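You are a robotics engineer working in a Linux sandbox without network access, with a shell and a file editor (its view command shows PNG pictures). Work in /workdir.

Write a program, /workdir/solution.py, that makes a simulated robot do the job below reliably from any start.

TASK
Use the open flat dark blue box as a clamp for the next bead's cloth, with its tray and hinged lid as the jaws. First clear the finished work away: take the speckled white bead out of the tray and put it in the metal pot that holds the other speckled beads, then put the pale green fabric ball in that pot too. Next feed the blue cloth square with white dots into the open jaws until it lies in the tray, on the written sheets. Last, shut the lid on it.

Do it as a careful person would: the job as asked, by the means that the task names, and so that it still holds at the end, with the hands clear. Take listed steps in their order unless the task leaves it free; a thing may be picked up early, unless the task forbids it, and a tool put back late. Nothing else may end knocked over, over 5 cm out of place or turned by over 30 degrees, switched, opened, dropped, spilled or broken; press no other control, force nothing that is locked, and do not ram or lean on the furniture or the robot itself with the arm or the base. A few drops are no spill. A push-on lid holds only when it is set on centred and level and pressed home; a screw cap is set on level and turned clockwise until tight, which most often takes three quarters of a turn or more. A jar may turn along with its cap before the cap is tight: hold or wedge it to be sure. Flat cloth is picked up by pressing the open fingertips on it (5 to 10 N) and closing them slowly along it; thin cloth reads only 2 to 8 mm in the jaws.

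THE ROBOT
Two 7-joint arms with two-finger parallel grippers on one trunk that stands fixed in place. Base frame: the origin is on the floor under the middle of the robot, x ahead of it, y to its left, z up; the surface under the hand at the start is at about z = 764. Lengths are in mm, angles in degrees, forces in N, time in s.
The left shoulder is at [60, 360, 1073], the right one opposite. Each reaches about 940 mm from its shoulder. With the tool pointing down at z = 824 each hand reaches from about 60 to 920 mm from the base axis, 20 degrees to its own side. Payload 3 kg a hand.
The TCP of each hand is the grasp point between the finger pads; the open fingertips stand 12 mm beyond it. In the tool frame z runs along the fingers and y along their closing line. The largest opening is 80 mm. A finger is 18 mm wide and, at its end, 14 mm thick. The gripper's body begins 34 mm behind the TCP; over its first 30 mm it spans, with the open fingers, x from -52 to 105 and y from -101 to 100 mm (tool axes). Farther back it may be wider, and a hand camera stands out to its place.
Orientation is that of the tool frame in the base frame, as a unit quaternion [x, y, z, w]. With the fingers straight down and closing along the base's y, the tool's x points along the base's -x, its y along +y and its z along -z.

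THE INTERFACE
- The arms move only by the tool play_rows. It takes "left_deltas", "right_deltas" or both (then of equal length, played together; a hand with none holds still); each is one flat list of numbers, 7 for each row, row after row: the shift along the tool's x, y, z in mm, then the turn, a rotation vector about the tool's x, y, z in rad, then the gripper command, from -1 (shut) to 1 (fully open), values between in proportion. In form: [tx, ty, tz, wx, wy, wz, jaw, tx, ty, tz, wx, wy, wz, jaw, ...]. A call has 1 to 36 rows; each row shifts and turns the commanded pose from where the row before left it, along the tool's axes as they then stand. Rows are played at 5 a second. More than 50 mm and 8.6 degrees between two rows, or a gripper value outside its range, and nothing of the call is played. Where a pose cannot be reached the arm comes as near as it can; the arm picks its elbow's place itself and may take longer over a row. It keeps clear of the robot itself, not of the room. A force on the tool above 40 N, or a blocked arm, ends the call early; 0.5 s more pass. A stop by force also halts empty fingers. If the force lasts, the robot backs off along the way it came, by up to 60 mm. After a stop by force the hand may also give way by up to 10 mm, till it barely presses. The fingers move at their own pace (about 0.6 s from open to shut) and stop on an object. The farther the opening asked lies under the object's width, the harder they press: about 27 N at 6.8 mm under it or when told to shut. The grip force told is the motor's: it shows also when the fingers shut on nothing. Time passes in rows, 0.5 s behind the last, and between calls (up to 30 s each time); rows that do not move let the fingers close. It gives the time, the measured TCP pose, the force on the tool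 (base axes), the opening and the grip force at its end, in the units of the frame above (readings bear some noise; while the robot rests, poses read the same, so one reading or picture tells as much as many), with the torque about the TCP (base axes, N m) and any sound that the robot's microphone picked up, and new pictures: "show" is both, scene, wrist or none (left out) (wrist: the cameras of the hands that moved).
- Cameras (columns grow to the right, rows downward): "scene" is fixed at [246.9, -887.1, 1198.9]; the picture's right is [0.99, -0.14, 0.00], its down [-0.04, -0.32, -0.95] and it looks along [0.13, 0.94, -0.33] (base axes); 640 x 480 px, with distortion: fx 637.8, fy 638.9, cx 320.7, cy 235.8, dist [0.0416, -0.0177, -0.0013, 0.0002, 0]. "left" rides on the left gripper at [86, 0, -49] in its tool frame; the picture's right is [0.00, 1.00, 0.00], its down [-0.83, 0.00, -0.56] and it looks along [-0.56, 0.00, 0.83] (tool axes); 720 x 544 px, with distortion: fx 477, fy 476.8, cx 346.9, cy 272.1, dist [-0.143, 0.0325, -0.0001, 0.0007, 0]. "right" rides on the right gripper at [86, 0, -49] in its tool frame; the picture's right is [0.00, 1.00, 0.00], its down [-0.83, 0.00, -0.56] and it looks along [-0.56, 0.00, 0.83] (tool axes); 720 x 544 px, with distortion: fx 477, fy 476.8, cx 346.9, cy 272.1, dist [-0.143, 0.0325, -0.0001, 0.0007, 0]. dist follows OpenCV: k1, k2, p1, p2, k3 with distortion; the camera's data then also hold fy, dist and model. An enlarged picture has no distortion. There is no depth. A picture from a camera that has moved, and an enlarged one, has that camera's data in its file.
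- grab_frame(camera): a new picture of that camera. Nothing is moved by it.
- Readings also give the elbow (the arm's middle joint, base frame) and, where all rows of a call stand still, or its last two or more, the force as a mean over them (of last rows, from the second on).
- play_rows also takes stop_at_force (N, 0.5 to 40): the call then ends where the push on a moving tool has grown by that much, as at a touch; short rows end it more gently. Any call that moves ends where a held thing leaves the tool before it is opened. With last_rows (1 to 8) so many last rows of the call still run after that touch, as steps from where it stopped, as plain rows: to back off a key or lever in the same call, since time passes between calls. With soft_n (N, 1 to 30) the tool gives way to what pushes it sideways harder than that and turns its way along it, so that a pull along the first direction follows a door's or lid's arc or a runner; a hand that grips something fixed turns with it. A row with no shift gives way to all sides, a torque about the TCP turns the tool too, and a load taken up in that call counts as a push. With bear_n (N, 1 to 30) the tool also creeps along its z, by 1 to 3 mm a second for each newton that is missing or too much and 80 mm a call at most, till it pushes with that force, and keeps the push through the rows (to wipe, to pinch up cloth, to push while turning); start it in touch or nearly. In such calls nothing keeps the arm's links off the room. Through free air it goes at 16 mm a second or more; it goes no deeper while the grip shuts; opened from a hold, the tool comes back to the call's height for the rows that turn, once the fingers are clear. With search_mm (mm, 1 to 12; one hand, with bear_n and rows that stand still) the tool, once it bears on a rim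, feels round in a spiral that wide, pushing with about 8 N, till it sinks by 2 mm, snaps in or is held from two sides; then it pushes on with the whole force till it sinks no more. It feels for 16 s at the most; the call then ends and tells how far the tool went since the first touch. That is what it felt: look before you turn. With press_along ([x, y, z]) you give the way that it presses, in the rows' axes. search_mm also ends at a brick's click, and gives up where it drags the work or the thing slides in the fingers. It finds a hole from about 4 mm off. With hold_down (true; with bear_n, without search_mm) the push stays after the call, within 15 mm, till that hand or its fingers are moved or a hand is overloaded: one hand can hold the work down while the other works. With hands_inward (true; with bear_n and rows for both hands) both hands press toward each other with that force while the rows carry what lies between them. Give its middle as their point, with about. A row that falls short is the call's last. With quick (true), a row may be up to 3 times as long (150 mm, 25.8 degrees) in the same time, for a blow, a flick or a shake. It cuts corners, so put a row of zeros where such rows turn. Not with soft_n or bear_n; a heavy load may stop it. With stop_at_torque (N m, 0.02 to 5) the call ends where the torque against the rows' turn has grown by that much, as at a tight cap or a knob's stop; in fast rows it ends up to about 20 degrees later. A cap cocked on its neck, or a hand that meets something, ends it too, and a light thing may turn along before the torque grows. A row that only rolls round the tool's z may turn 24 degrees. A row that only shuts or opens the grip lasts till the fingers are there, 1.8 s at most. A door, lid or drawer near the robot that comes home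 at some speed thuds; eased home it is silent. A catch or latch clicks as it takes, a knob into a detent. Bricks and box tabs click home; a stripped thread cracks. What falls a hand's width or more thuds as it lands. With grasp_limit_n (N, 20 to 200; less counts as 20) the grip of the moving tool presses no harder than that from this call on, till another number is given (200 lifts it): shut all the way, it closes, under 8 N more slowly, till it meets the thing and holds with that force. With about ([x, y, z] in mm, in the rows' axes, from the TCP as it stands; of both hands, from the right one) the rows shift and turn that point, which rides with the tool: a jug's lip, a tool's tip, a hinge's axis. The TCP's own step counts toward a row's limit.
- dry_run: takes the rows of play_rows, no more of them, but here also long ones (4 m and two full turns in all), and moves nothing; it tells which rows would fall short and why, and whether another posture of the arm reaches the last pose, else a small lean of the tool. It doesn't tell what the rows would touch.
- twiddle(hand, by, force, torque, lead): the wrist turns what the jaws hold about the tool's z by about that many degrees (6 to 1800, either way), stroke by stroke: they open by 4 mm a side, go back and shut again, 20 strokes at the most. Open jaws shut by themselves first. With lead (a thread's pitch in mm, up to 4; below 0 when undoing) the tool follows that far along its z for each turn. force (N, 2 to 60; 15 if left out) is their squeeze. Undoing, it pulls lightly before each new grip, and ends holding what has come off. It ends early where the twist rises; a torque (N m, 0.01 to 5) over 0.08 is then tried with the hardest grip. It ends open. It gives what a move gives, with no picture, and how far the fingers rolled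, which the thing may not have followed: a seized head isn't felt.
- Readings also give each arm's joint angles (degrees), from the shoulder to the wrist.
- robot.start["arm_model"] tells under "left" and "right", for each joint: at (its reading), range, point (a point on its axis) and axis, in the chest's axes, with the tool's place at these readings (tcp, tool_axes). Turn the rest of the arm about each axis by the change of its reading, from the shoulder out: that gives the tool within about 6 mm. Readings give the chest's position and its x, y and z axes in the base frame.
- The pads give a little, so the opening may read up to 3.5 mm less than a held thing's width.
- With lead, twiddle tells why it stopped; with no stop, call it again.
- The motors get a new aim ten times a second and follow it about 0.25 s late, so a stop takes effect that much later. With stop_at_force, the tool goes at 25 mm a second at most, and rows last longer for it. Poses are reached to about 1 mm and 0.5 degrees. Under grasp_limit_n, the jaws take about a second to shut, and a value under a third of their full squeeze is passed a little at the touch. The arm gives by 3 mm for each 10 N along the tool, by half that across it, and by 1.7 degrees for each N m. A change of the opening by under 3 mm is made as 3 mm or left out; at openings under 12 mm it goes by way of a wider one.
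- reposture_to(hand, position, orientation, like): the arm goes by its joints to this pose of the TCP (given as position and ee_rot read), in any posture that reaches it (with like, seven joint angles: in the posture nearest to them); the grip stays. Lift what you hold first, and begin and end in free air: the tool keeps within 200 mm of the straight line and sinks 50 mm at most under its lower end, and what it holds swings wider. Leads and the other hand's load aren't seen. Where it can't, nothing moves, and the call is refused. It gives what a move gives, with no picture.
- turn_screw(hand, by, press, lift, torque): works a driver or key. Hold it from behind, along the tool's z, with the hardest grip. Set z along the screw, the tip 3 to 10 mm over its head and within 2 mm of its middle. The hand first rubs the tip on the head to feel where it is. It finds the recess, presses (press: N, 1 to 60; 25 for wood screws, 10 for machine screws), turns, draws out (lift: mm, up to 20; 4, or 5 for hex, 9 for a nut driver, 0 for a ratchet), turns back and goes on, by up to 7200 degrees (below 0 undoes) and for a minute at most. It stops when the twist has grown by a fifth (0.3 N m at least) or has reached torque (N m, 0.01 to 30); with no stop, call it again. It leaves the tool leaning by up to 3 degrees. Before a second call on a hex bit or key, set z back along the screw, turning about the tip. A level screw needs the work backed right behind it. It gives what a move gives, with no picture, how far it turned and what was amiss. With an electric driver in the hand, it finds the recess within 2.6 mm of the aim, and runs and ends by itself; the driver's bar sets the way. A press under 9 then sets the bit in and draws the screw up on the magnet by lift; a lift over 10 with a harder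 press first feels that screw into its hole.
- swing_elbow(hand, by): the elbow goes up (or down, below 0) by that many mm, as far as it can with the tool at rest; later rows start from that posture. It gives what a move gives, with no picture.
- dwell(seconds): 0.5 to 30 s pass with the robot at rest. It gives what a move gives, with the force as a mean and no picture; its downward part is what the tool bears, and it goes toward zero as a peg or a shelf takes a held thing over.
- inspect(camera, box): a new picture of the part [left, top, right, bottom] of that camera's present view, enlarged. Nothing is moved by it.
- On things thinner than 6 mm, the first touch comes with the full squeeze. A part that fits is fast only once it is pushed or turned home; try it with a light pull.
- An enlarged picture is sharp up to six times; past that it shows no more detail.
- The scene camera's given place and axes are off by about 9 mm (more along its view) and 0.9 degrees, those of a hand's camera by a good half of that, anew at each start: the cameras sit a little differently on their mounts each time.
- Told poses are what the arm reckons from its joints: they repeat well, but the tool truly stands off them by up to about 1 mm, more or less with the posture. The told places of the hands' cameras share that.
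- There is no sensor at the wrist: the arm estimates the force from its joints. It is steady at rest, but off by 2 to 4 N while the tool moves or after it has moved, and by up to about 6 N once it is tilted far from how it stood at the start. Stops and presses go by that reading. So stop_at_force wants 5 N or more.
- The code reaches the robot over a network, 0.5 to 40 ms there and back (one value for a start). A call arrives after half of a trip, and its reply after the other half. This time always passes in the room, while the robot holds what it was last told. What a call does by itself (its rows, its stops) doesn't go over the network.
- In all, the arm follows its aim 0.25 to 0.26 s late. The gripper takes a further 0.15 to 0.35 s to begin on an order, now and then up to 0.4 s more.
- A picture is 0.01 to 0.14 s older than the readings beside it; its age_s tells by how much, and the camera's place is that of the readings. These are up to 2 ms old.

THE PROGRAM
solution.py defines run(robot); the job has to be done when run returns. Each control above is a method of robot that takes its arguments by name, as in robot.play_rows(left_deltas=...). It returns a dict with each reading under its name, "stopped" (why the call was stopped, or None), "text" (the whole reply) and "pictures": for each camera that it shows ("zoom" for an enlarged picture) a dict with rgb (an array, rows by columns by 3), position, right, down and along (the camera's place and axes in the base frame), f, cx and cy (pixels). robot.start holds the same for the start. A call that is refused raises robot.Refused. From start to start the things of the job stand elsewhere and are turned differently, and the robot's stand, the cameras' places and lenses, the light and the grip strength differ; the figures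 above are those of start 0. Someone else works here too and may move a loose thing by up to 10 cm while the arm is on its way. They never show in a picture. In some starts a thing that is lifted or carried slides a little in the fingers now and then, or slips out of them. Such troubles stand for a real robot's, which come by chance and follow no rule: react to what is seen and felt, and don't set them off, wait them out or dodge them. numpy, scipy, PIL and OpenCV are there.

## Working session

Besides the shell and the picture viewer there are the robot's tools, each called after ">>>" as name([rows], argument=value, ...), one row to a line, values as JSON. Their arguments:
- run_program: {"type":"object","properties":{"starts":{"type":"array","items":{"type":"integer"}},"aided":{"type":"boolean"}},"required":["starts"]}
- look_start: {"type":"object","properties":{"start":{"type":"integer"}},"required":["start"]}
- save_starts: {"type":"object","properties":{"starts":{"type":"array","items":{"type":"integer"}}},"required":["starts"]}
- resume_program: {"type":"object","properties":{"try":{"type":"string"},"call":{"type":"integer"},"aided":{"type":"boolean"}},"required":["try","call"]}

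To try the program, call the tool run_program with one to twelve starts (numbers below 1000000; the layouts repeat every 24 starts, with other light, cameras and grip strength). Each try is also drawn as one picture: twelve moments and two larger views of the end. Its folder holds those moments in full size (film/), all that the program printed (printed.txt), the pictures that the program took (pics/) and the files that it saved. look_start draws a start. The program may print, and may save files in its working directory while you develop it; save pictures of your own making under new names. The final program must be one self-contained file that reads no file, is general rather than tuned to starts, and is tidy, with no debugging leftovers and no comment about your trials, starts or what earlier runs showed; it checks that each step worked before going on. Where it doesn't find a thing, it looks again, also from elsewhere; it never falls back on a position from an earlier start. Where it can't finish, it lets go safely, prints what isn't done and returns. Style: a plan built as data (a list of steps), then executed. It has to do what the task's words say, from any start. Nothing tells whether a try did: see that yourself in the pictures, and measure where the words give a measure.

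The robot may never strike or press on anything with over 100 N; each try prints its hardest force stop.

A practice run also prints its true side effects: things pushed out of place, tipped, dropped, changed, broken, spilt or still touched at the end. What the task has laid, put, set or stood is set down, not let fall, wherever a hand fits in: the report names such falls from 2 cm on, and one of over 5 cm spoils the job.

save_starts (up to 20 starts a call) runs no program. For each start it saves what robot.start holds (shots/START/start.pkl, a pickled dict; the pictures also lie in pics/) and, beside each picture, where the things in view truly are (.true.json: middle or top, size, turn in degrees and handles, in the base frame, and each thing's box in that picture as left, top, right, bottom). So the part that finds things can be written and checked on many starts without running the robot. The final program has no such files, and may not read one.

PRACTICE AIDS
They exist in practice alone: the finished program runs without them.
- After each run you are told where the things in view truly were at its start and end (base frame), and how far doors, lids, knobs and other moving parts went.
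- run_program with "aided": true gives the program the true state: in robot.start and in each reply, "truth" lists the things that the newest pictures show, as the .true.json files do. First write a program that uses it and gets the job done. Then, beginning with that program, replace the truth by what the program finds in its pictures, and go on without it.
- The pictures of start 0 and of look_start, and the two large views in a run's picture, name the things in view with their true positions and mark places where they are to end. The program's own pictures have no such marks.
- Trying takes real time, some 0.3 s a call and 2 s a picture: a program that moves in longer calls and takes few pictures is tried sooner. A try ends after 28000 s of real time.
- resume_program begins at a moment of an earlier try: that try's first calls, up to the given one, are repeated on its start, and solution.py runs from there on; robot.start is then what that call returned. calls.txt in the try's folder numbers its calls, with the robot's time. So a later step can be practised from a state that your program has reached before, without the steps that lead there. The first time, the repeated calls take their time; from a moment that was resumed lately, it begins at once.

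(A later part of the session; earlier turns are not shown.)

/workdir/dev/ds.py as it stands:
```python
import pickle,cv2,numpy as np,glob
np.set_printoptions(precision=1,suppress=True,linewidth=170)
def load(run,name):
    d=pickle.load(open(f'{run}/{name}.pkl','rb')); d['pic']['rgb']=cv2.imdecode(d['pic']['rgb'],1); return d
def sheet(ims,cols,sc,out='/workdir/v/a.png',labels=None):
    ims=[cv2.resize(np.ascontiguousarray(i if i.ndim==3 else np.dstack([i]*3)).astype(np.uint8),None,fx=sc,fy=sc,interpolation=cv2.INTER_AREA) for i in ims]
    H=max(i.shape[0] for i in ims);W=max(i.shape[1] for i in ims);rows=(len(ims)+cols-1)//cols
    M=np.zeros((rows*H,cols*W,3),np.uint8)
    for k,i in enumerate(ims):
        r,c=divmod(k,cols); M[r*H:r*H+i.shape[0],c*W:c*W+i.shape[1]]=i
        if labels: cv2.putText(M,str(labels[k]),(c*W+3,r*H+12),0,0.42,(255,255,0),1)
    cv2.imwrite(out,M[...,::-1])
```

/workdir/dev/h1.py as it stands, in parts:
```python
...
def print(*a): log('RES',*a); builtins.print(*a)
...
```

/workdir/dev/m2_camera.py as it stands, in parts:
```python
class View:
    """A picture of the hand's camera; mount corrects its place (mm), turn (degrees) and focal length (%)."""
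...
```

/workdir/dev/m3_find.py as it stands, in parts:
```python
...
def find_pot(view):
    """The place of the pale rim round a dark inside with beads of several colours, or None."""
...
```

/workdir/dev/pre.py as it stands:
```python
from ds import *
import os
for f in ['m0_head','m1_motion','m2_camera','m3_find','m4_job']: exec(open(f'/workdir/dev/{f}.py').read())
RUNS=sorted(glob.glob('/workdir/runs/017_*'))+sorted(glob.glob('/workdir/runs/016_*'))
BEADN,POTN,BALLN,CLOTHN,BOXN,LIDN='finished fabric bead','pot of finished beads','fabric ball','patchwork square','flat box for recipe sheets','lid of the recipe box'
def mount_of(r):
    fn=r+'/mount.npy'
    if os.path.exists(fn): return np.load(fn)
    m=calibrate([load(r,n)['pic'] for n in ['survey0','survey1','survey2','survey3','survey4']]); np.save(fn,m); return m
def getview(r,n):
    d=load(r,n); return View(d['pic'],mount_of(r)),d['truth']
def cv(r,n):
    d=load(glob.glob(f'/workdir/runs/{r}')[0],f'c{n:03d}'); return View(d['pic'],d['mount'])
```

>>> run_program(starts=[96,97,99,100,104,105], aided=true)

```text
start 96: the program ran to its end; ended at 160 s after 95 calls; force stops 0; side effects: none; picture: runs/029_start96/film.png
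truly, at the start (base frame, mm): finished fabric bead middle [388.0, 141.0, 777.0], turned -91.0 degrees; pot of finished beads middle [271.0, -281.0, 790.0], turned -91.0 degrees; fabric ball middle [655.0, 31.0, 781.0], turned -90.0 degrees; patchwork square middle [370.0, 390.0, 760.0], its own corners [[311.0, 441.0, 760.0], [319.0, 331.0, 760.0], [429.0, 339.0, 760.0], [421.0, 449.0, 760.0]], 100% lying open; flat box for recipe sheets middle [410.0, 170.0, 766.0], turned -90.0 degrees; lid of the recipe box middle [502.0, 170.0, 837.0], turned to 110.0 degrees (shut 0.0, open 110.0); sewing box lid middle [642.0, -281.0, 813.0], turned to -0.0 degrees (shut 0.0, open 93.0); stray fabric scrap middle [634.0, -9.0, 766.0], its own corners [[628.0, 5.0, 766.0], [627.0, -17.0, 766.0], [639.0, -18.0, 766.0], [640.0, -7.0, 766.0]], 100% lying open; leather thimble middle [666.0, -25.0, 772.0], turned -82.0 degrees; fabric scrap middle [680.0, -76.0, 766.0], its own corners [[677.0, -71.0, 766.0], [675.0, -81.0, 766.0], [682.0, -84.0, 766.0], [685.0, -70.0, 767.0]], 100% lying open; fabric scrap middle [681.0, -69.0, 766.0], its own corners [[677.0, -68.0, 766.0], [677.0, -72.0, 766.0], [686.0, -69.0, 766.0], [682.0, -65.0, 766.0]], 100% lying open; fabric scrap middle [685.0, -81.0, 766.0], its own corners [[683.0, -77.0, 767.0], [681.0, -85.0, 766.0], [687.0, -86.0, 766.0], [689.0, -77.0, 766.0]], 100% lying open; fabric scrap middle [688.0, -64.0, 766.0], its own corners [[685.0, -60.0, 766.0], [685.0, -69.0, 766.0], [690.0, -68.0, 766.0], [692.0, -59.0, 766.0]], 100% lying open; bail of the small aluminium pot middle [775.0, -156.0, 828.0], turned to -0.0 degrees (shut 0.0, open 165.0); fabric scrap middle [695.0, -74.0, 766.0], its own corners [[686.0, -69.0, 767.0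], [684.0, -78.0, 766.0], [703.0, -79.0, 766.0], [709.0, -70.0, 766.0]], 100% lying open; fabric scrap middle [698.0, -86.0, 766.0], its own corners [[692.0, -81.0, 766.0], [699.0, -90.0, 766.0], [702.0, -91.0, 766.0], [700.0, -83.0, 766.0]], 100% lying open
truly, at the end (base frame, mm): finished fabric bead middle [248.0, -289.0, 792.0], turned -101.0 degrees; pot of finished beads middle [269.0, -282.0, 790.0], turned -90.0 degrees; fabric ball middle [288.0, -275.0, 801.0], turned -19.0 degrees; patchwork square middle [414.0, 169.0, 768.0], its own corners [[360.0, 196.0, 772.0], [421.0, 149.0, 768.0], [448.0, 198.0, 769.0], [440.0, 168.0, 765.0]], 34% lying open; flat box for recipe sheets middle [411.0, 170.0, 766.0], turned -90.0 degrees; lid of the recipe box middle [410.0, 170.0, 773.0], turned to -0.0 degrees (shut 0.0, open 110.0); recipe sheet middle [411.0, 170.0, 764.0], its own corners [[352.0, 234.0, 764.0], [354.0, 104.0, 764.0], [469.0, 106.0, 764.0], [467.0, 236.0, 764.0]], 100% lying open; recipe sheet middle [411.0, 170.0, 764.0], its own corners [[355.0, 236.0, 764.0], [353.0, 106.0, 764.0], [468.0, 104.0, 764.0], [470.0, 234.0, 764.0]], 100% lying open; frosted craft mat middle [685.0, 101.0, 765.0], turned -90.0 degrees; stray fabric scrap middle [634.0, -9.0, 766.0], its own corners [[628.0, 5.0, 766.0], [627.0, -17.0, 766.0], [639.0, -18.0, 766.0], [640.0, -7.0, 766.0]], 100% lying open; stray fabric scrap middle [710.0, 76.0, 766.0], its own corners [[699.0, 81.0, 766.0], [696.0, 75.0, 766.0], [728.0, 70.0, 766.0], [717.0, 80.0, 766.0]], 100% lying open; leather thimble middle [666.0, -25.0, 772.0], turned -82.0 degrees; long darning needle middle [762.0, 249.0, 817.0], turned 56.0 degrees; thread spool middle [757.0, 119.0, 791.0], turned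 134.0 degrees; stray fabric scrap middle [733.0, 9.0, 766.0], its own corners [[727.0, 11.0, 766.0], [732.0, 4.0, 766.0], [739.0, 7.0, 767.0], [735.0, 17.0, 766.0]], 100% lying open; fabric scrap middle [702.0, -37.0, 766.0], its own corners [[699.0, -30.0, 766.0], [698.0, -42.0, 766.0], [708.0, -40.0, 766.0], [708.0, -40.0, 766.0]], 100% lying open
truly, parts that move: lid of the recipe box turns from 0 (shut) to 110 (open) degrees: 110 at the start, -0 to 110 on the way, -0 at the end; sewing box lid turns from 0 (shut) to 93 (open) degrees: -0 at the start, -0 to -0 on the way, -0 at the end; bail of the small aluminium pot turns from 0 (shut) to 165 (open) degrees: -0 at the start, -0 to -0 on the way, -0 at the end; bail of the pot of finished beads turns from 0 (shut) to 165 (open) degrees: -0 at the start, -0 to -0 on the way, -0 at the end; top drawer of the notions chest slides from 0 (shut) to 140 (open) mm: 0 at the start, 0 to 0 on the way, 0 at the end; second drawer of the notions chest slides from 0 (shut) to 140 (open) mm: 0 at the start, 0 to 0 on the way, 0 at the end; third drawer of the notions chest slides from 0 (shut) to 140 (open) mm: 0 at the start, 0 to 0 on the way, 0 at the end; craft scale tare button slides from 0 (shut) to 2 (open) mm: -0 at the start, -0 to -0 on the way, -0 at the end
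feed the dotted cloth into the tray: [373. 340. 831.] was not reached
The job is done.

start 97: the program ran to its end; ended at 237 s after 149 calls; force stops 0; side effects: none; picture: runs/029_start97/film.png
truly, at the start (base frame, mm): finished fabric bead middle [388.0, 41.0, 777.0], turned -91.0 degrees; pot of finished beads middle [333.0, -426.0, 790.0], turned 64.0 degrees; fabric ball middle [655.0, -70.0, 781.0], turned -90.0 degrees; patchwork square middle [370.0, 290.0, 760.0], its own corners [[311.0, 341.0, 760.0], [319.0, 231.0, 760.0], [429.0, 239.0, 760.0], [421.0, 349.0, 760.0]], 100% lying open; flat box for recipe sheets middle [410.0, 70.0, 766.0], turned -90.0 degrees; lid of the recipe box middle [502.0, 70.0, 837.0], turned to 110.0 degrees (shut 0.0, open 110.0); long darning needle middle [762.0, 149.0, 817.0], turned 56.0 degrees; glass-headed pin middle [779.0, 191.0, 808.0], turned -99.0 degrees; glass-headed pin middle [781.0, 148.0, 809.0], turned 107.0 degrees; glass-headed pin middle [793.0, 178.0, 809.0], turned -150.0 degrees; glass-headed pin middle [797.0, 159.0, 808.0], turned 159.0 degrees; scrap bowl middle [740.0, 355.0, 782.0], turned -90.0 degrees; pincushion middle [775.0, 168.0, 788.0], turned -90.0 degrees; bail of the pot of finished beads middle [355.0, -381.0, 822.0], turned to -0.0 degrees (shut 0.0, open 165.0); recipe sheet middle [410.0, 70.0, 764.0], its own corners [[351.0, 134.0, 764.0], [354.0, 4.0, 764.0], [469.0, 6.0, 764.0], [466.0, 136.0, 764.0]], 100% lying open; recipe sheet middle [410.0, 70.0, 764.0], its own corners [[354.0, 136.0, 764.0], [351.0, 6.0, 764.0], [466.0, 4.0, 764.0], [469.0, 134.0, 764.0]], 100% lying open
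truly, at the end (base frame, mm): finished fabric bead middle [312.0, -422.0, 791.0], turned -144.0 degrees; pot of finished beads middle [332.0, -426.0, 790.0], turned 64.0 degrees; fabric ball middle [369.0, -428.0, 801.0], turned -35.0 degrees; patchwork square middle [375.0, 240.0, 763.0], its own corners [[375.0, 270.0, 760.0], [358.0, 227.0, 761.0], [384.0, 241.0, 765.0], [397.0, 258.0, 761.0]], 14% lying open; flat box for recipe sheets middle [410.0, 70.0, 766.0], turned -90.0 degrees; lid of the recipe box middle [502.0, 70.0, 837.0], turned to 110.0 degrees (shut 0.0, open 110.0); recipe sheet middle [410.0, 70.0, 764.0], its own corners [[351.0, 134.0, 764.0], [354.0, 4.0, 764.0], [469.0, 6.0, 764.0], [466.0, 136.0, 764.0]], 100% lying open; recipe sheet middle [410.0, 70.0, 764.0], its own corners [[354.0, 136.0, 764.0], [351.0, 6.0, 764.0], [466.0, 4.0, 764.0], [469.0, 134.0, 764.0]], 100% lying open; frosted craft mat middle [685.0, 0.0, 765.0], turned -90.0 degrees; stray fabric scrap middle [634.0, -109.0, 766.0], its own corners [[628.0, -95.0, 766.0], [627.0, -117.0, 766.0], [639.0, -118.0, 766.0], [640.0, -107.0, 766.0]], 100% lying open; stray fabric scrap middle [710.0, -24.0, 766.0], its own corners [[699.0, -19.0, 766.0], [696.0, -25.0, 766.0], [728.0, -30.0, 766.0], [717.0, -21.0, 766.0]], 100% lying open; leather thimble middle [666.0, -125.0, 772.0], turned -82.0 degrees; long darning needle middle [762.0, 149.0, 817.0], turned 56.0 degrees; thread spool middle [757.0, 19.0, 791.0], turned 134.0 degrees; glass-headed pin middle [781.0, 148.0, 809.0], turned 107.0 degrees; glass-headed pin middle [779.0, 191.0, 808.0], turned -99.0 degrees
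truly, parts that move: lid of the recipe box turns from 0 (shut) to 110 (open) degrees: 110 at the start, 110 to 110 on the way, 110 at the end; bail of the pot of finished beads turns from 0 (shut) to 165 (open) degrees: -0 at the start, -0 to -0 on the way, -0 at the end; sewing box lid turns from 0 (shut) to 93 (open) degrees: -0 at the start, -0 to -0 on the way, -0 at the end; bail of the small aluminium pot turns from 0 (shut) to 165 (open) degrees: -0 at the start, -0 to -0 on the way, -0 at the end; second drawer of the notions chest slides from 0 (shut) to 140 (open) mm: 0 at the start, 0 to 0 on the way, 0 at the end; third drawer of the notions chest slides from 0 (shut) to 140 (open) mm: 0 at the start, 0 to 0 on the way, 0 at the end; top drawer of the notions chest slides from 0 (shut) to 140 (open) mm: 0 at the start, 0 to 0 on the way, 0 at the end; craft scale tare button slides from 0 (shut) to 2 (open) mm: -0 at the start, -0 to -0 on the way, -0 at the end
feed the dotted cloth into the tray: [374. 240. 831.] was not reached
feed the dotted cloth into the tray: [365. 243. 865.] was not reached
feed the dotted cloth into the tray: [372. 245. 853.] was not reached
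feed the dotted cloth into the tray: [380. 251. 832.] was not reached
feed the dotted cloth into the tray: the dotted cloth is nowhere to be seen
feed the dotted cloth into the tray: the dotted cloth is nowhere to be seen
Not done: feed the dotted cloth into the tray; shut the lid

start 99: the program ran to its end; ended at 55 s after 28 calls; force stops 0; side effects: none; picture: runs/029_start99/film.png
truly, at the start (base frame, mm): finished fabric bead middle [388.0, 41.0, 777.0], turned -91.0 degrees; pot of finished beads middle [330.0, -231.0, 790.0], turned 144.0 degrees; fabric ball middle [655.0, -70.0, 781.0], turned -90.0 degrees; patchwork square middle [370.0, 290.0, 760.0], its own corners [[311.0, 341.0, 760.0], [319.0, 231.0, 760.0], [429.0, 239.0, 760.0], [421.0, 349.0, 760.0]], 100% lying open; flat box for recipe sheets middle [410.0, 70.0, 766.0], turned -90.0 degrees; lid of the recipe box middle [502.0, 70.0, 837.0], turned to 110.0 degrees (shut 0.0, open 110.0); bail of the small aluminium pot middle [775.0, -256.0, 828.0], turned to -0.0 degrees (shut 0.0, open 165.0); threaded needle middle [654.0, -78.0, 787.0], turned 83.0 degrees; leather thimble middle [666.0, -125.0, 772.0], turned -82.0 degrees; fabric scrap middle [680.0, -176.0, 766.0], its own corners [[677.0, -171.0, 766.0], [675.0, -181.0, 766.0], [682.0, -184.0, 766.0], [685.0, -170.0, 767.0]], 100% lying open; fabric scrap middle [681.0, -169.0, 766.0], its own corners [[677.0, -168.0, 766.0], [677.0, -172.0, 766.0], [686.0, -170.0, 766.0], [682.0, -165.0, 766.0]], 100% lying open; fabric scrap middle [685.0, -181.0, 766.0], its own corners [[683.0, -177.0, 767.0], [681.0, -185.0, 766.0], [687.0, -186.0, 766.0], [689.0, -177.0, 766.0]], 100% lying open; fabric scrap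 middle [688.0, -164.0, 766.0], its own corners [[685.0, -160.0, 766.0], [685.0, -169.0, 766.0], [690.0, -168.0, 766.0], [692.0, -159.0, 766.0]], 100% lying open; fabric scrap middle [695.0, -174.0, 766.0], its own corners [[686.0, -169.0, 767.0], [684.0, -178.0, 766.0], [703.0, -179.0, 766.0], [709.0, -170.0, 766.0]], 100% lying open; fabric scrap middle [698.0, -186.0, 766.0], its own corners [[692.0, -181.0, 766.0], [699.0, -190.0, 766.0], [702.0, -191.0, 766.0], [700.0, -183.0, 766.0]], 100% lying open; fabric scrap middle [699.0, -181.0, 766.0], its own corners [[694.0, -178.0, 766.0], [694.0, -185.0, 766.0], [704.0, -185.0, 766.0], [705.0, -177.0, 766.0]], 100% lying open
truly, at the end (base frame, mm): finished fabric bead middle [392.0, 44.0, 777.0], turned -87.0 degrees; pot of finished beads middle [330.0, -231.0, 790.0], turned 144.0 degrees; fabric ball middle [655.0, -70.0, 781.0], turned -90.0 degrees; patchwork square middle [370.0, 290.0, 760.0], its own corners [[311.0, 341.0, 760.0], [319.0, 231.0, 760.0], [429.0, 239.0, 760.0], [421.0, 349.0, 760.0]], 100% lying open; flat box for recipe sheets middle [410.0, 70.0, 766.0], turned -90.0 degrees; lid of the recipe box middle [502.0, 70.0, 837.0], turned to 110.0 degrees (shut 0.0, open 110.0); recipe sheet middle [411.0, 70.0, 764.0], its own corners [[352.0, 134.0, 764.0], [355.0, 4.0, 764.0], [470.0, 7.0, 764.0], [467.0, 137.0, 764.0]], 100% lying open; recipe sheet middle [410.0, 70.0, 764.0], its own corners [[354.0, 136.0, 764.0], [351.0, 6.0, 764.0], [466.0, 4.0, 764.0], [469.0, 134.0, 764.0]], 100% lying open; bail of the pot of finished beads middle [289.0, -201.0, 822.0], turned to -0.0 degrees (shut 0.0, open 165.0); stray fabric scrap middle [634.0, -109.0, 766.0], its own corners [[628.0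, -95.0, 766.0], [627.0, -117.0, 766.0], [639.0, -118.0, 766.0], [640.0, -107.0, 766.0]], 100% lying open; frosted craft mat middle [685.0, 0.0, 765.0], turned -90.0 degrees; leather thimble middle [666.0, -125.0, 772.0], turned -82.0 degrees; stray fabric scrap middle [710.0, -24.0, 766.0], its own corners [[699.0, -19.0, 766.0], [696.0, -25.0, 766.0], [728.0, -30.0, 766.0], [717.0, -21.0, 766.0]], 100% lying open; thread spool middle [757.0, 19.0, 791.0], turned 134.0 degrees; glass-headed pin middle [752.0, 166.0, 808.0], turned 4.0 degrees; long darning needle middle [762.0, 149.0, 817.0], turned 56.0 degrees
truly, parts that move: lid of the recipe box turns from 0 (shut) to 110 (open) degrees: 110 at the start, 110 to 110 on the way, 110 at the end; bail of the small aluminium pot turns from 0 (shut) to 165 (open) degrees: -0 at the start, -0 to -0 on the way, -0 at the end; bail of the pot of finished beads turns from 0 (shut) to 165 (open) degrees: -0 at the start, -0 to -0 on the way, -0 at the end; sewing box lid turns from 0 (shut) to 93 (open) degrees: -0 at the start, -0 to -0 on the way, -0 at the end
put the white bead in the pot of beads: [727. 342. 865.] is out of reach
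put the white bead in the pot of beads: [727. 342. 865.] is out of reach
put the white bead in the pot of beads: [727. 342. 865.] is out of reach
put the white bead in the pot of beads: [727. 342. 865.] is out of reach
put the white bead in the pot of beads: [727. 342. 865.] is out of reach
put the white bead in the pot of beads: [727. 342. 865.] is out of reach
Not done: put the white bead in the pot of beads; put the green ball in the pot of beads; feed the dotted cloth into the tray; shut the lid

start 100: the program ran to its end; ended at 52 s after 28 calls; force stops 0; side effects: none; picture: runs/029_start100/film.png
truly, at the start (base frame, mm): finished fabric bead middle [388.0, 41.0, 777.0], turned -91.0 degrees; pot of finished beads middle [306.0, -409.0, 790.0], turned 168.0 degrees; fabric ball middle [655.0, -70.0, 781.0], turned -90.0 degrees; patchwork square middle [370.0, 290.0, 760.0], its own corners [[311.0, 341.0, 760.0], [319.0, 231.0, 760.0], [429.0, 239.0, 760.0], [421.0, 349.0, 760.0]], 100% lying open; flat box for recipe sheets middle [410.0, 70.0, 766.0], turned -90.0 degrees; lid of the recipe box middle [502.0, 70.0, 837.0], turned to 110.0 degrees (shut 0.0, open 110.0); sewing box lid middle [641.0, -381.0, 813.0], turned to -0.0 degrees (shut 0.0, open 93.0); bail of the small aluminium pot middle [775.0, -256.0, 828.0], turned to -0.0 degrees (shut 0.0, open 165.0); fabric scrap middle [680.0, -176.0, 766.0], its own corners [[677.0, -171.0, 766.0], [675.0, -181.0, 766.0], [682.0, -184.0, 766.0], [685.0, -170.0, 767.0]], 100% lying open; fabric scrap middle [685.0, -181.0, 766.0], its own corners [[683.0, -177.0, 767.0], [681.0, -185.0, 766.0], [687.0, -186.0, 766.0], [689.0, -177.0, 766.0]], 100% lying open; fabric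 scrap middle [681.0, -169.0, 766.0], its own corners [[677.0, -168.0, 766.0], [677.0, -172.0, 766.0], [686.0, -170.0, 766.0], [682.0, -165.0, 766.0]], 100% lying open; fabric scrap middle [698.0, -186.0, 766.0], its own corners [[692.0, -181.0, 766.0], [699.0, -190.0, 766.0], [702.0, -191.0, 766.0], [700.0, -183.0, 766.0]], 100% lying open; fabric scrap middle [688.0, -164.0, 766.0], its own corners [[685.0, -160.0, 766.0], [685.0, -169.0, 766.0], [690.0, -168.0, 766.0], [692.0, -159.0, 766.0]], 100% lying open; fabric scrap middle [695.0, -174.0, 766.0], its own corners [[686.0, -169.0, 767.0], [684.0, -178.0, 766.0], [703.0, -179.0, 766.0], [709.0, -170.0, 766.0]], 100% lying open; fabric scrap middle [699.0, -181.0, 766.0], its own corners [[694.0, -178.0, 766.0], [694.0, -185.0, 766.0], [704.0, -185.0, 766.0], [705.0, -177.0, 766.0]], 100% lying open; leather thimble middle [666.0, -125.0, 772.0], turned -82.0 degrees
truly, at the end (base frame, mm): finished fabric bead middle [389.0, 40.0, 777.0], turned -91.0 degrees; pot of finished beads middle [306.0, -409.0, 790.0], turned 168.0 degrees; fabric ball middle [655.0, -70.0, 781.0], turned -90.0 degrees; patchwork square middle [370.0, 290.0, 760.0], its own corners [[311.0, 341.0, 760.0], [319.0, 231.0, 760.0], [429.0, 239.0, 760.0], [421.0, 349.0, 760.0]], 100% lying open; flat box for recipe sheets middle [410.0, 70.0, 766.0], turned -90.0 degrees; lid of the recipe box middle [502.0, 70.0, 837.0], turned to 110.0 degrees (shut 0.0, open 110.0); recipe sheet middle [410.0, 70.0, 764.0], its own corners [[351.0, 134.0, 764.0], [354.0, 4.0, 764.0], [469.0, 6.0, 764.0], [466.0, 136.0, 764.0]], 100% lying open; recipe sheet middle [410.0, 70.0, 764.0], its own corners [[354.0, 136.0, 764.0], [352.0, 6.0, 764.0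], [467.0, 4.0, 764.0], [469.0, 134.0, 764.0]], 100% lying open; threaded needle middle [654.0, -78.0, 787.0], turned 83.0 degrees; stray fabric scrap middle [634.0, -109.0, 766.0], its own corners [[628.0, -95.0, 766.0], [627.0, -117.0, 766.0], [639.0, -118.0, 766.0], [640.0, -107.0, 766.0]], 100% lying open; frosted craft mat middle [685.0, 0.0, 765.0], turned -90.0 degrees; leather thimble middle [666.0, -125.0, 772.0], turned -82.0 degrees; stray fabric scrap middle [710.0, -24.0, 766.0], its own corners [[699.0, -19.0, 766.0], [696.0, -25.0, 766.0], [728.0, -30.0, 766.0], [717.0, -21.0, 766.0]], 100% lying open; thread spool middle [757.0, 19.0, 791.0], turned 134.0 degrees; fabric scrap middle [681.0, -169.0, 766.0], its own corners [[677.0, -168.0, 766.0], [677.0, -172.0, 766.0], [686.0, -170.0, 766.0], [682.0, -165.0, 766.0]], 100% lying open; fabric scrap middle [702.0, -137.0, 766.0], its own corners [[698.0, -130.0, 766.0], [698.0, -142.0, 766.0], [708.0, -140.0, 766.0], [708.0, -140.0, 766.0]], 100% lying open
truly, parts that move: lid of the recipe box turns from 0 (shut) to 110 (open) degrees: 110 at the start, 110 to 110 on the way, 110 at the end; sewing box lid turns from 0 (shut) to 93 (open) degrees: -0 at the start, -0 to -0 on the way, -0 at the end; bail of the small aluminium pot turns from 0 (shut) to 165 (open) degrees: -0 at the start, -0 to -0 on the way, -0 at the end; bail of the pot of finished beads turns from 0 (shut) to 165 (open) degrees: -0 at the start, -0 to -0 on the way, -0 at the end
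put the white bead in the pot of beads: [730. 339. 865.] is out of reach
put the white bead in the pot of beads: [730. 339. 865.] is out of reach
put the white bead in the pot of beads: [730. 339. 865.] is out of reach
put the white bead in the pot of beads: [730. 339. 865.] is out of reach
put the white bead in the pot of beads: [730. 339. 865.] is out of reach
put the white bead in the pot of beads: [730. 339. 865.] is out of reach
Not done: put the white bead in the pot of beads; put the green ball in the pot of beads; feed the dotted cloth into the tray; shut the lid

start 104: the program ran to its end; ended at 208 s after 132 calls; force stops 0; side effects: none; picture: runs/029_start104/film.png
truly, at the start (base frame, mm): finished fabric bead middle [388.0, 41.0, 777.0], turned -91.0 degrees; pot of finished beads middle [335.0, -367.0, 790.0], turned -29.0 degrees; fabric ball middle [655.0, -70.0, 781.0], turned -90.0 degrees; patchwork square middle [370.0, 290.0, 760.0], its own corners [[311.0, 341.0, 760.0], [319.0, 231.0, 760.0], [429.0, 239.0, 760.0], [421.0, 349.0, 760.0]], 100% lying open; flat box for recipe sheets middle [410.0, 70.0, 766.0], turned -90.0 degrees; lid of the recipe box middle [502.0, 70.0, 837.0], turned to 110.0 degrees (shut 0.0, open 110.0); glass-headed pin middle [761.0, 183.0, 809.0], turned -47.0 degrees; long darning needle middle [762.0, 149.0, 817.0], turned 56.0 degrees; bail of the pot of finished beads middle [379.0, -392.0, 822.0], turned to -0.0 degrees (shut 0.0, open 165.0); sewing box lid middle [641.0, -381.0, 813.0], turned to -0.0 degrees (shut 0.0, open 93.0); pincushion middle [775.0, 168.0, 788.0], turned -90.0 degrees; stray fabric scrap middle [634.0, -109.0, 766.0], its own corners [[628.0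, -95.0, 766.0], [627.0, -117.0, 766.0], [639.0, -118.0, 766.0], [640.0, -107.0, 766.0]], 100% lying open; leather thimble middle [666.0, -125.0, 772.0], turned -82.0 degrees; scrap bowl middle [740.0, 355.0, 782.0], turned -90.0 degrees; fabric scrap middle [680.0, -176.0, 766.0], its own corners [[677.0, -171.0, 766.0], [675.0, -181.0, 766.0], [682.0, -184.0, 766.0], [685.0, -170.0, 767.0]], 100% lying open; bail of the small aluminium pot middle [775.0, -256.0, 828.0], turned to -0.0 degrees (shut 0.0, open 165.0)
truly, at the end (base frame, mm): finished fabric bead middle [316.0, -357.0, 796.0], turned -122.0 degrees; pot of finished beads middle [335.0, -367.0, 790.0], turned -29.0 degrees; fabric ball middle [347.0, -375.0, 798.0], turned -100.0 degrees; patchwork square middle [372.0, 251.0, 764.0], its own corners [[319.0, 286.0, 772.0], [375.0, 228.0, 761.0], [422.0, 239.0, 767.0], [395.0, 257.0, 765.0]], 33% lying open; flat box for recipe sheets middle [410.0, 70.0, 766.0], turned -90.0 degrees; lid of the recipe box middle [502.0, 70.0, 837.0], turned to 110.0 degrees (shut 0.0, open 110.0); recipe sheet middle [410.0, 70.0, 764.0], its own corners [[351.0, 134.0, 764.0], [354.0, 4.0, 764.0], [469.0, 6.0, 764.0], [466.0, 136.0, 764.0]], 100% lying open; recipe sheet middle [410.0, 70.0, 764.0], its own corners [[354.0, 136.0, 764.0], [352.0, 6.0, 764.0], [467.0, 4.0, 764.0], [469.0, 134.0, 764.0]], 100% lying open; frosted craft mat middle [684.0, 0.0, 765.0], turned -90.0 degrees; stray fabric scrap middle [634.0, -109.0, 766.0], its own corners [[628.0, -95.0, 766.0], [627.0, -117.0, 766.0], [639.0, -118.0, 766.0], [640.0, -107.0, 766.0]], 100% lying open; stray fabric scrap middle [710.0, -24.0, 766.0], its own corners [[699.0, -19.0, 766.0], [696.0, -25.0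, 766.0], [728.0, -30.0, 766.0], [717.0, -21.0, 766.0]], 100% lying open; leather thimble middle [666.0, -125.0, 772.0], turned -82.0 degrees; long darning needle middle [762.0, 149.0, 817.0], turned 56.0 degrees; thread spool middle [757.0, 19.0, 791.0], turned 134.0 degrees; stray fabric scrap middle [733.0, -91.0, 766.0], its own corners [[727.0, -90.0, 766.0], [732.0, -96.0, 766.0], [739.0, -93.0, 767.0], [735.0, -83.0, 766.0]], 100% lying open; fabric scrap middle [702.0, -137.0, 766.0], its own corners [[698.0, -130.0, 766.0], [698.0, -142.0, 766.0], [708.0, -140.0, 766.0], [708.0, -140.0, 766.0]], 100% lying open
truly, parts that move: lid of the recipe box turns from 0 (shut) to 110 (open) degrees: 110 at the start, 110 to 110 on the way, 110 at the end; bail of the pot of finished beads turns from 0 (shut) to 165 (open) degrees: -0 at the start, -0 to -0 on the way, -0 at the end; sewing box lid turns from 0 (shut) to 93 (open) degrees: -0 at the start, -0 to -0 on the way, -0 at the end; bail of the small aluminium pot turns from 0 (shut) to 165 (open) degrees: -0 at the start, -0 to -0 on the way, -0 at the end; second drawer of the notions chest slides from 0 (shut) to 140 (open) mm: 0 at the start, 0 to 0 on the way, 0 at the end; third drawer of the notions chest slides from 0 (shut) to 140 (open) mm: 0 at the start, 0 to 0 on the way, 0 at the end; top drawer of the notions chest slides from 0 (shut) to 140 (open) mm: 0 at the start, 0 to 0 on the way, 0 at the end; craft scale tare button slides from 0 (shut) to 2 (open) mm: -0 at the start, -0 to -0 on the way, -0 at the end
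put the green ball in the pot of beads: the held thing left the tool
feed the dotted cloth into the tray: [371. 238. 831.] was not reached
feed the dotted cloth into the tray: [368. 250. 864.] was not reached
feed the dotted cloth into the tray: the cloth is no longer under the hand
feed the dotted cloth into the tray: the cloth is no longer under the hand
feed the dotted cloth into the tray: the cloth is no longer under the hand
feed the dotted cloth into the tray: the cloth is no longer under the hand
Not done: feed the dotted cloth into the tray; shut the lid

start 105: the program ran to its end; ended at 241 s after 149 calls; force stops 0; side effects: none; picture: runs/029_start105/film.png
truly, at the start (base frame, mm): finished fabric bead middle [388.0, 141.0, 777.0], turned -91.0 degrees; pot of finished beads middle [386.0, -252.0, 790.0], turned 33.0 degrees; fabric ball middle [655.0, 31.0, 781.0], turned -90.0 degrees; patchwork square middle [370.0, 390.0, 760.0], its own corners [[311.0, 441.0, 760.0], [319.0, 331.0, 760.0], [429.0, 339.0, 760.0], [421.0, 449.0, 760.0]], 100% lying open; flat box for recipe sheets middle [410.0, 170.0, 766.0], turned -90.0 degrees; lid of the recipe box middle [502.0, 170.0, 837.0], turned to 110.0 degrees (shut 0.0, open 110.0); bail of the pot of finished beads middle [428.0, -224.0, 822.0], turned to -0.0 degrees (shut 0.0, open 165.0); finished fabric bead middle [403.0, -229.0, 777.0], turned -67.0 degrees; stray fabric scrap middle [634.0, -9.0, 766.0], its own corners [[628.0, 5.0, 766.0], [627.0, -17.0, 766.0], [639.0, -18.0, 766.0], [640.0, -7.0, 766.0]], 100% lying open; finished fabric bead middle [414.0, -256.0, 777.0], turned -67.0 degrees; finished fabric bead middle [386.0, -252.0, 777.0], turned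 -67.0 degrees; leather thimble middle [666.0, -25.0, 772.0], turned -82.0 degrees; fabric scrap middle [680.0, -76.0, 766.0], its own corners [[677.0, -71.0, 766.0], [675.0, -81.0, 766.0], [682.0, -84.0, 766.0], [685.0, -70.0, 767.0]], 100% lying open; fabric scrap middle [681.0, -69.0, 766.0], its own corners [[677.0, -68.0, 766.0], [677.0, -72.0, 766.0], [686.0, -69.0, 766.0], [682.0, -65.0, 766.0]], 100% lying open; finished fabric bead middle [397.0, -278.0, 777.0], turned -67.0 degrees; fabric scrap middle [685.0, -81.0, 766.0], its own corners [[683.0, -77.0, 767.0], [681.0, -85.0, 766.0], [687.0, -86.0, 766.0], [689.0, -77.0, 766.0]], 100% lying open
truly, at the end (base frame, mm): pot of finished beads middle [383.0, -253.0, 790.0], turned 33.0 degrees; fabric ball middle [397.0, -255.0, 802.0], turned -154.0 degrees; patchwork square middle [368.0, 346.0, 763.0], its own corners [[351.0, 348.0, 765.0], [353.0, 328.0, 761.0], [367.0, 329.0, 762.0], [373.0, 363.0, 760.0]], 10% lying open; flat box for recipe sheets middle [410.0, 170.0, 766.0], turned -90.0 degrees; lid of the recipe box middle [502.0, 170.0, 837.0], turned to 110.0 degrees (shut 0.0, open 110.0); recipe sheet middle [410.0, 170.0, 764.0], its own corners [[351.0, 234.0, 764.0], [354.0, 104.0, 764.0], [469.0, 106.0, 764.0], [466.0, 236.0, 764.0]], 100% lying open; recipe sheet middle [410.0, 170.0, 764.0], its own corners [[354.0, 236.0, 764.0], [352.0, 106.0, 764.0], [466.0, 104.0, 764.0], [469.0, 234.0, 764.0]], 100% lying open; frosted craft mat middle [685.0, 101.0, 765.0], turned -90.0 degrees; stray fabric scrap middle [634.0, -9.0, 766.0], its own corners [[628.0, 5.0, 766.0], [627.0, -17.0, 766.0], [639.0, -18.0, 766.0], [640.0, -7.0, 766.0]], 100% lying open; stray fabric scrap middle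 [710.0, 76.0, 766.0], its own corners [[699.0, 81.0, 766.0], [696.0, 75.0, 766.0], [728.0, 70.0, 766.0], [717.0, 80.0, 766.0]], 100% lying open; leather thimble middle [666.0, -25.0, 772.0], turned -82.0 degrees; long darning needle middle [762.0, 249.0, 817.0], turned 56.0 degrees; thread spool middle [757.0, 119.0, 791.0], turned 134.0 degrees; glass-headed pin middle [781.0, 249.0, 809.0], turned 107.0 degrees; fabric scrap middle [702.0, -37.0, 766.0], its own corners [[699.0, -30.0, 766.0], [698.0, -42.0, 766.0], [708.0, -40.0, 766.0], [708.0, -40.0, 766.0]], 100% lying open; stray fabric scrap middle [748.0, 30.0, 766.0], its own corners [[739.0, 35.0, 766.0], [739.0, 35.0, 766.0], [756.0, 19.0, 766.0], [749.0, 38.0, 766.0]], 100% lying open
truly, parts that move: lid of the recipe box turns from 0 (shut) to 110 (open) degrees: 110 at the start, 110 to 110 on the way, 110 at the end; bail of the pot of finished beads turns from 0 (shut) to 165 (open) degrees: -0 at the start, -0 to -0 on the way, -0 at the end; sewing box lid turns from 0 (shut) to 93 (open) degrees: -0 at the start, -0 to -0 on the way, -0 at the end; top drawer of the notions chest slides from 0 (shut) to 140 (open) mm: 0 at the start, 0 to 0 on the way, 0 at the end; second drawer of the notions chest slides from 0 (shut) to 140 (open) mm: 0 at the start, 0 to 0 on the way, 0 at the end; third drawer of the notions chest slides from 0 (shut) to 140 (open) mm: 0 at the start, 0 to 0 on the way, 0 at the end; bottom drawer of the notions chest slides from 0 (shut) to 140 (open) mm: 0 at the start, 0 to 0 on the way, 0 at the end; bail of the small aluminium pot turns from 0 (shut) to 165 (open) degrees: -0 at the start, -0 to -0 on the way, -0 at the end
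feed the dotted cloth into the tray: [375. 337. 831.] was not reached
feed the dotted cloth into the tray: [373. 347. 860.] was not reached
feed the dotted cloth into the tray: [373. 344. 840.] was not reached
feed the dotted cloth into the tray: [372. 352. 839.] was not reached
feed the dotted cloth into the tray: the dotted cloth is nowhere to be seen
feed the dotted cloth into the tray: the dotted cloth is nowhere to be seen
Not done: feed the dotted cloth into the tray; shut the lid
```

```bash
cd /workdir && grep -n -A14 'feel/touch' runs/029_start96/log.txt | cut -c1-200 | head -50; echo; cut -c1-200 runs/029_start99/log.txt | sed -n 8,32p; grep -n -i 'not reached\|fell short\|short' runs/029_start96/calls.txt | head
```

```text
55:49 t=89.8 _pp/feel/touch r [373.2 348.7 773.7] gap 41.0 F [2.5 0.3 0.9] stop=stopped in row 10 (right hand): the force on the tool changed by as much as was asked; the
56-50 t=91.3 _pp/grip/pinch r [373.5 350.6 772.9] gap 40.4 F [ 2.5 -4.1 17.4] stop=None
57-51 t=92.6 _pp/grip/pinch r [373.2 351.9 773.3] gap 1.7 F [ 0.8  2.6 18.3] stop=None
58-52 t=93.5 _pp/grip/pinch r [373.2 351.9 773.3] gap 1.7 F [ 1.   2.6 18.4] stop=None
59-RES pinch [372.4 347.8] 4 41 gap 1.7
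60-53 t=95.7 _pp/carry/draw_in r [372.2 336.4 818.9] gap 1.7 F [ 3.2  1.9 -0.9] stop=None
61-RES feed the dotted cloth into the tray: [373. 340. 831.] was not reached
62-54 t=96.6 _pp/grip/recover r [372.3 336.7 819.3] gap 1.7 F [ 3.   1.8 -1.1] stop=None
63-55 t=99.5 _pp/feel/put_down r [372.5 336.8 773.9] gap 1.7 F [3.  0.6 2.1] stop=None
64-56 t=100.8 _pp/grip/put_down r [372.6 336.8 773.9] gap 16.6 F [3.1 0.7 1.6] stop=None
65-57 t=102.5 _pp/move/rise r [372.2 336.8 858.7] gap 16.7 F [ 3.6  0.7 -0.4] stop=None
66-58 t=104.8 _pp/move/travel r [450.9 170.2 963.9] gap 79.9 F [ 2.1  2.4 -0.6] stop=None
67-59 snap ['look_at', 'find', '_f'] []
68-found open box [409.4 170.9] 0.1 was [409.8 171. ]
69-RES in tray False 0.43 [ 93.8 220.4] (0.63, 774.0)
--
81:69 t=116.9 _pp/feel/touch r [359.6 352.5 773.8] gap 55.9 F [2.8 0.8 1.6] stop=stopped in row 11 (right hand): the force on the tool changed by as much as was asked; the
82-70 t=118.4 _pp/grip/pinch r [360.3 353.3 773.5] gap 55.9 F [ 1.  -0.4 17.3] stop=None
83-71 t=120.8 _pp/grip/pinch r [360.4 353.3 773.6] gap 2.0 F [ 1.2 -0.7 18.1] stop=None
84-72 t=121.7 _pp/grip/pinch r [360.4 353.3 773.6] gap 2.0 F [ 1.1 -0.7 18. ] stop=None
85-RES pinch [360.3 351.7] -23 56 gap 2.0
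86-73 t=123.8 _pp/carry/lower_in r [360.  352.5 859.3] gap 2.0 F [ 2.3 -0.1 -1.5] stop=None
87-74 t=126.3 _pp/carry/lower_in r [413.9 172.1 868.8] gap 2.0 F [2.8 0.9 0.3] stop=None
88-75 t=127.6 _pp/carry/lower_in r [413.8 172.1 827. ] gap 2.0 F [1.2 0.5 0.4] stop=None
89-76 t=129.1 _pp/carry/lay_down r [403.7 169.3 784.2] gap 2.0 F [ 2.6  2.4 -0.2] stop=None
90-77 t=130.4 _pp/grip/lay_down r [403.7 169.4 784.4] gap 16.0 F [ 2.9  2.6 -0.3] stop=None
91-78 t=131.8 _pp/move/rise r [403.6 168.8 813.5] gap 16.0 F [ 0.8  2.  -2.8] stop=None
92-79 t=133.7 _pp/move/travel r [450.1 171.6 964.1] gap 79.5 F [2.  1.6 1.6] stop=None
93-80 snap ['look_at', 'find', '_f'] []
94-found open box [409.5 171.2] 0.1 was [409.2 170.9]
95-RES in tray True 0.17 [54.1 31.1] (0.34, 786.0)

8 t=14.3 _pp/move/travel r [ 469.2  201.  1080.2] gap 80.0 F [ 0.2 -0.3 -0.1] stop=None
9 snap ['look_from', 'survey', 'carry_out'] []
10 t=18.0 _pp/move/travel r [ 370.1   90.7 1069.6] gap 80.0 F [ 1.4  0.3 -0.8] stop=None
11 snap ['look_from', 'survey', 'carry_out'] []
12 t=26.4 _pp/move/travel r [429.3  39.7 977.4] gap 80.0 F [-0.8 -0.1 -0.7] stop=None
13 snap ['look_at', 'find', '_f'] []
found white bead [387.6  41.4] 0.0 was [388.2  39.6]
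14 t=31.4 _pp/move/travel r [388.   40.9 849.2] gap 55.0 F [ 0.  -0.2 -1.5] stop=None
15 snap ['pick', 'put_in_pot', 'carry_out'] []
16 t=35.6 _pp/feel/pick r [387.2  42.2 781.2] gap 55.0 F [ 1.1 -0.5  0.2] stop=None
17 t=38.3 _pp/grip/pick r [387.2  42.3 780.8] gap 18.7 F [ 0.9 -0.9  0.1] stop=None
18 t=39.7 _pp/move/pick r [387.8  41.9 850.9] gap 17.4 F [-0.1  0.6 -1.2] stop=None
RES put the white bead in the pot of beads: [727. 342. 865.] is out of reach
19 t=40.6 _pp/grip/recover r [387.8  42.  850.8] gap 17.4 F [ 0.   0.5 -0.9] stop=None
20 t=41.4 _pp/move/rise r [387.6  41.9 860. ] gap 17.4 F [ 0.7  0.4 -1.2] stop=None
RES put the white bead in the pot of beads: [727. 342. 865.] is out of reach
21 t=42.3 _pp/grip/recover r [387.6  42.  859.8] gap 17.4 F [ 0.6  0.3 -1.2] stop=None
RES put the white bead in the pot of beads: [727. 342. 865.] is out of reach
22 t=43.2 _pp/grip/recover r [387.7  42.  859.8] gap 17.4 F [ 0.6  0.2 -1.1] stop=None
RES put the white bead in the pot of beads: [727. 342. 865.] is out of reach
23 t=44.2 _pp/grip/recover r [387.7  42.  859.8] gap 17.4 F [ 0.6  0.3 -1.2] stop=None
RES put the white bead in the pot of beads: [727. 342. 865.] is out of reach
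24 t=45.1 _pp/grip/recover r [387.7  42.  859.8] gap 17.4 F [ 0.5  0.2 -1. ] stop=None
RES put the white bead in the pot of beads: [727. 342. 865.] is out of reach
25 t=46.0 _pp/grip/recover r [387.7  42.  859.8] gap 17.4 F [ 0.7  0.3 -1.2] stop=None
```

```bash
cd /workdir/dev && cat > t.py <<'EOF'
from pre import *
ims=[];lab=[]
for r in ['029_start99','029_start100']:
    m=load(glob.glob('/workdir/runs/'+r)[0],'c013')['mount']
    for n in (3,5,7,9,11):
        v=cv(r,n); v=View(v.picture,m); p=find_pot(v); print(r,n,p and p.centre)
        if n in (3,7,9): ims.append(v.rgb); lab.append((r,n))
sheet(ims,3,0.6,labels=lab)
EOF
python t.py
```

```text
029_start99 3 [ 330.8 -228.8    0. ]
029_start99 5 None
029_start99 7 None
029_start99 9 [728.2 342.4   0. ]
029_start99 11 None
029_start100 3 [ 307.4 -410.1    0. ]
029_start100 5 None
029_start100 7 None
029_start100 9 [730.  339.2   0. ]
029_start100 11 None
```

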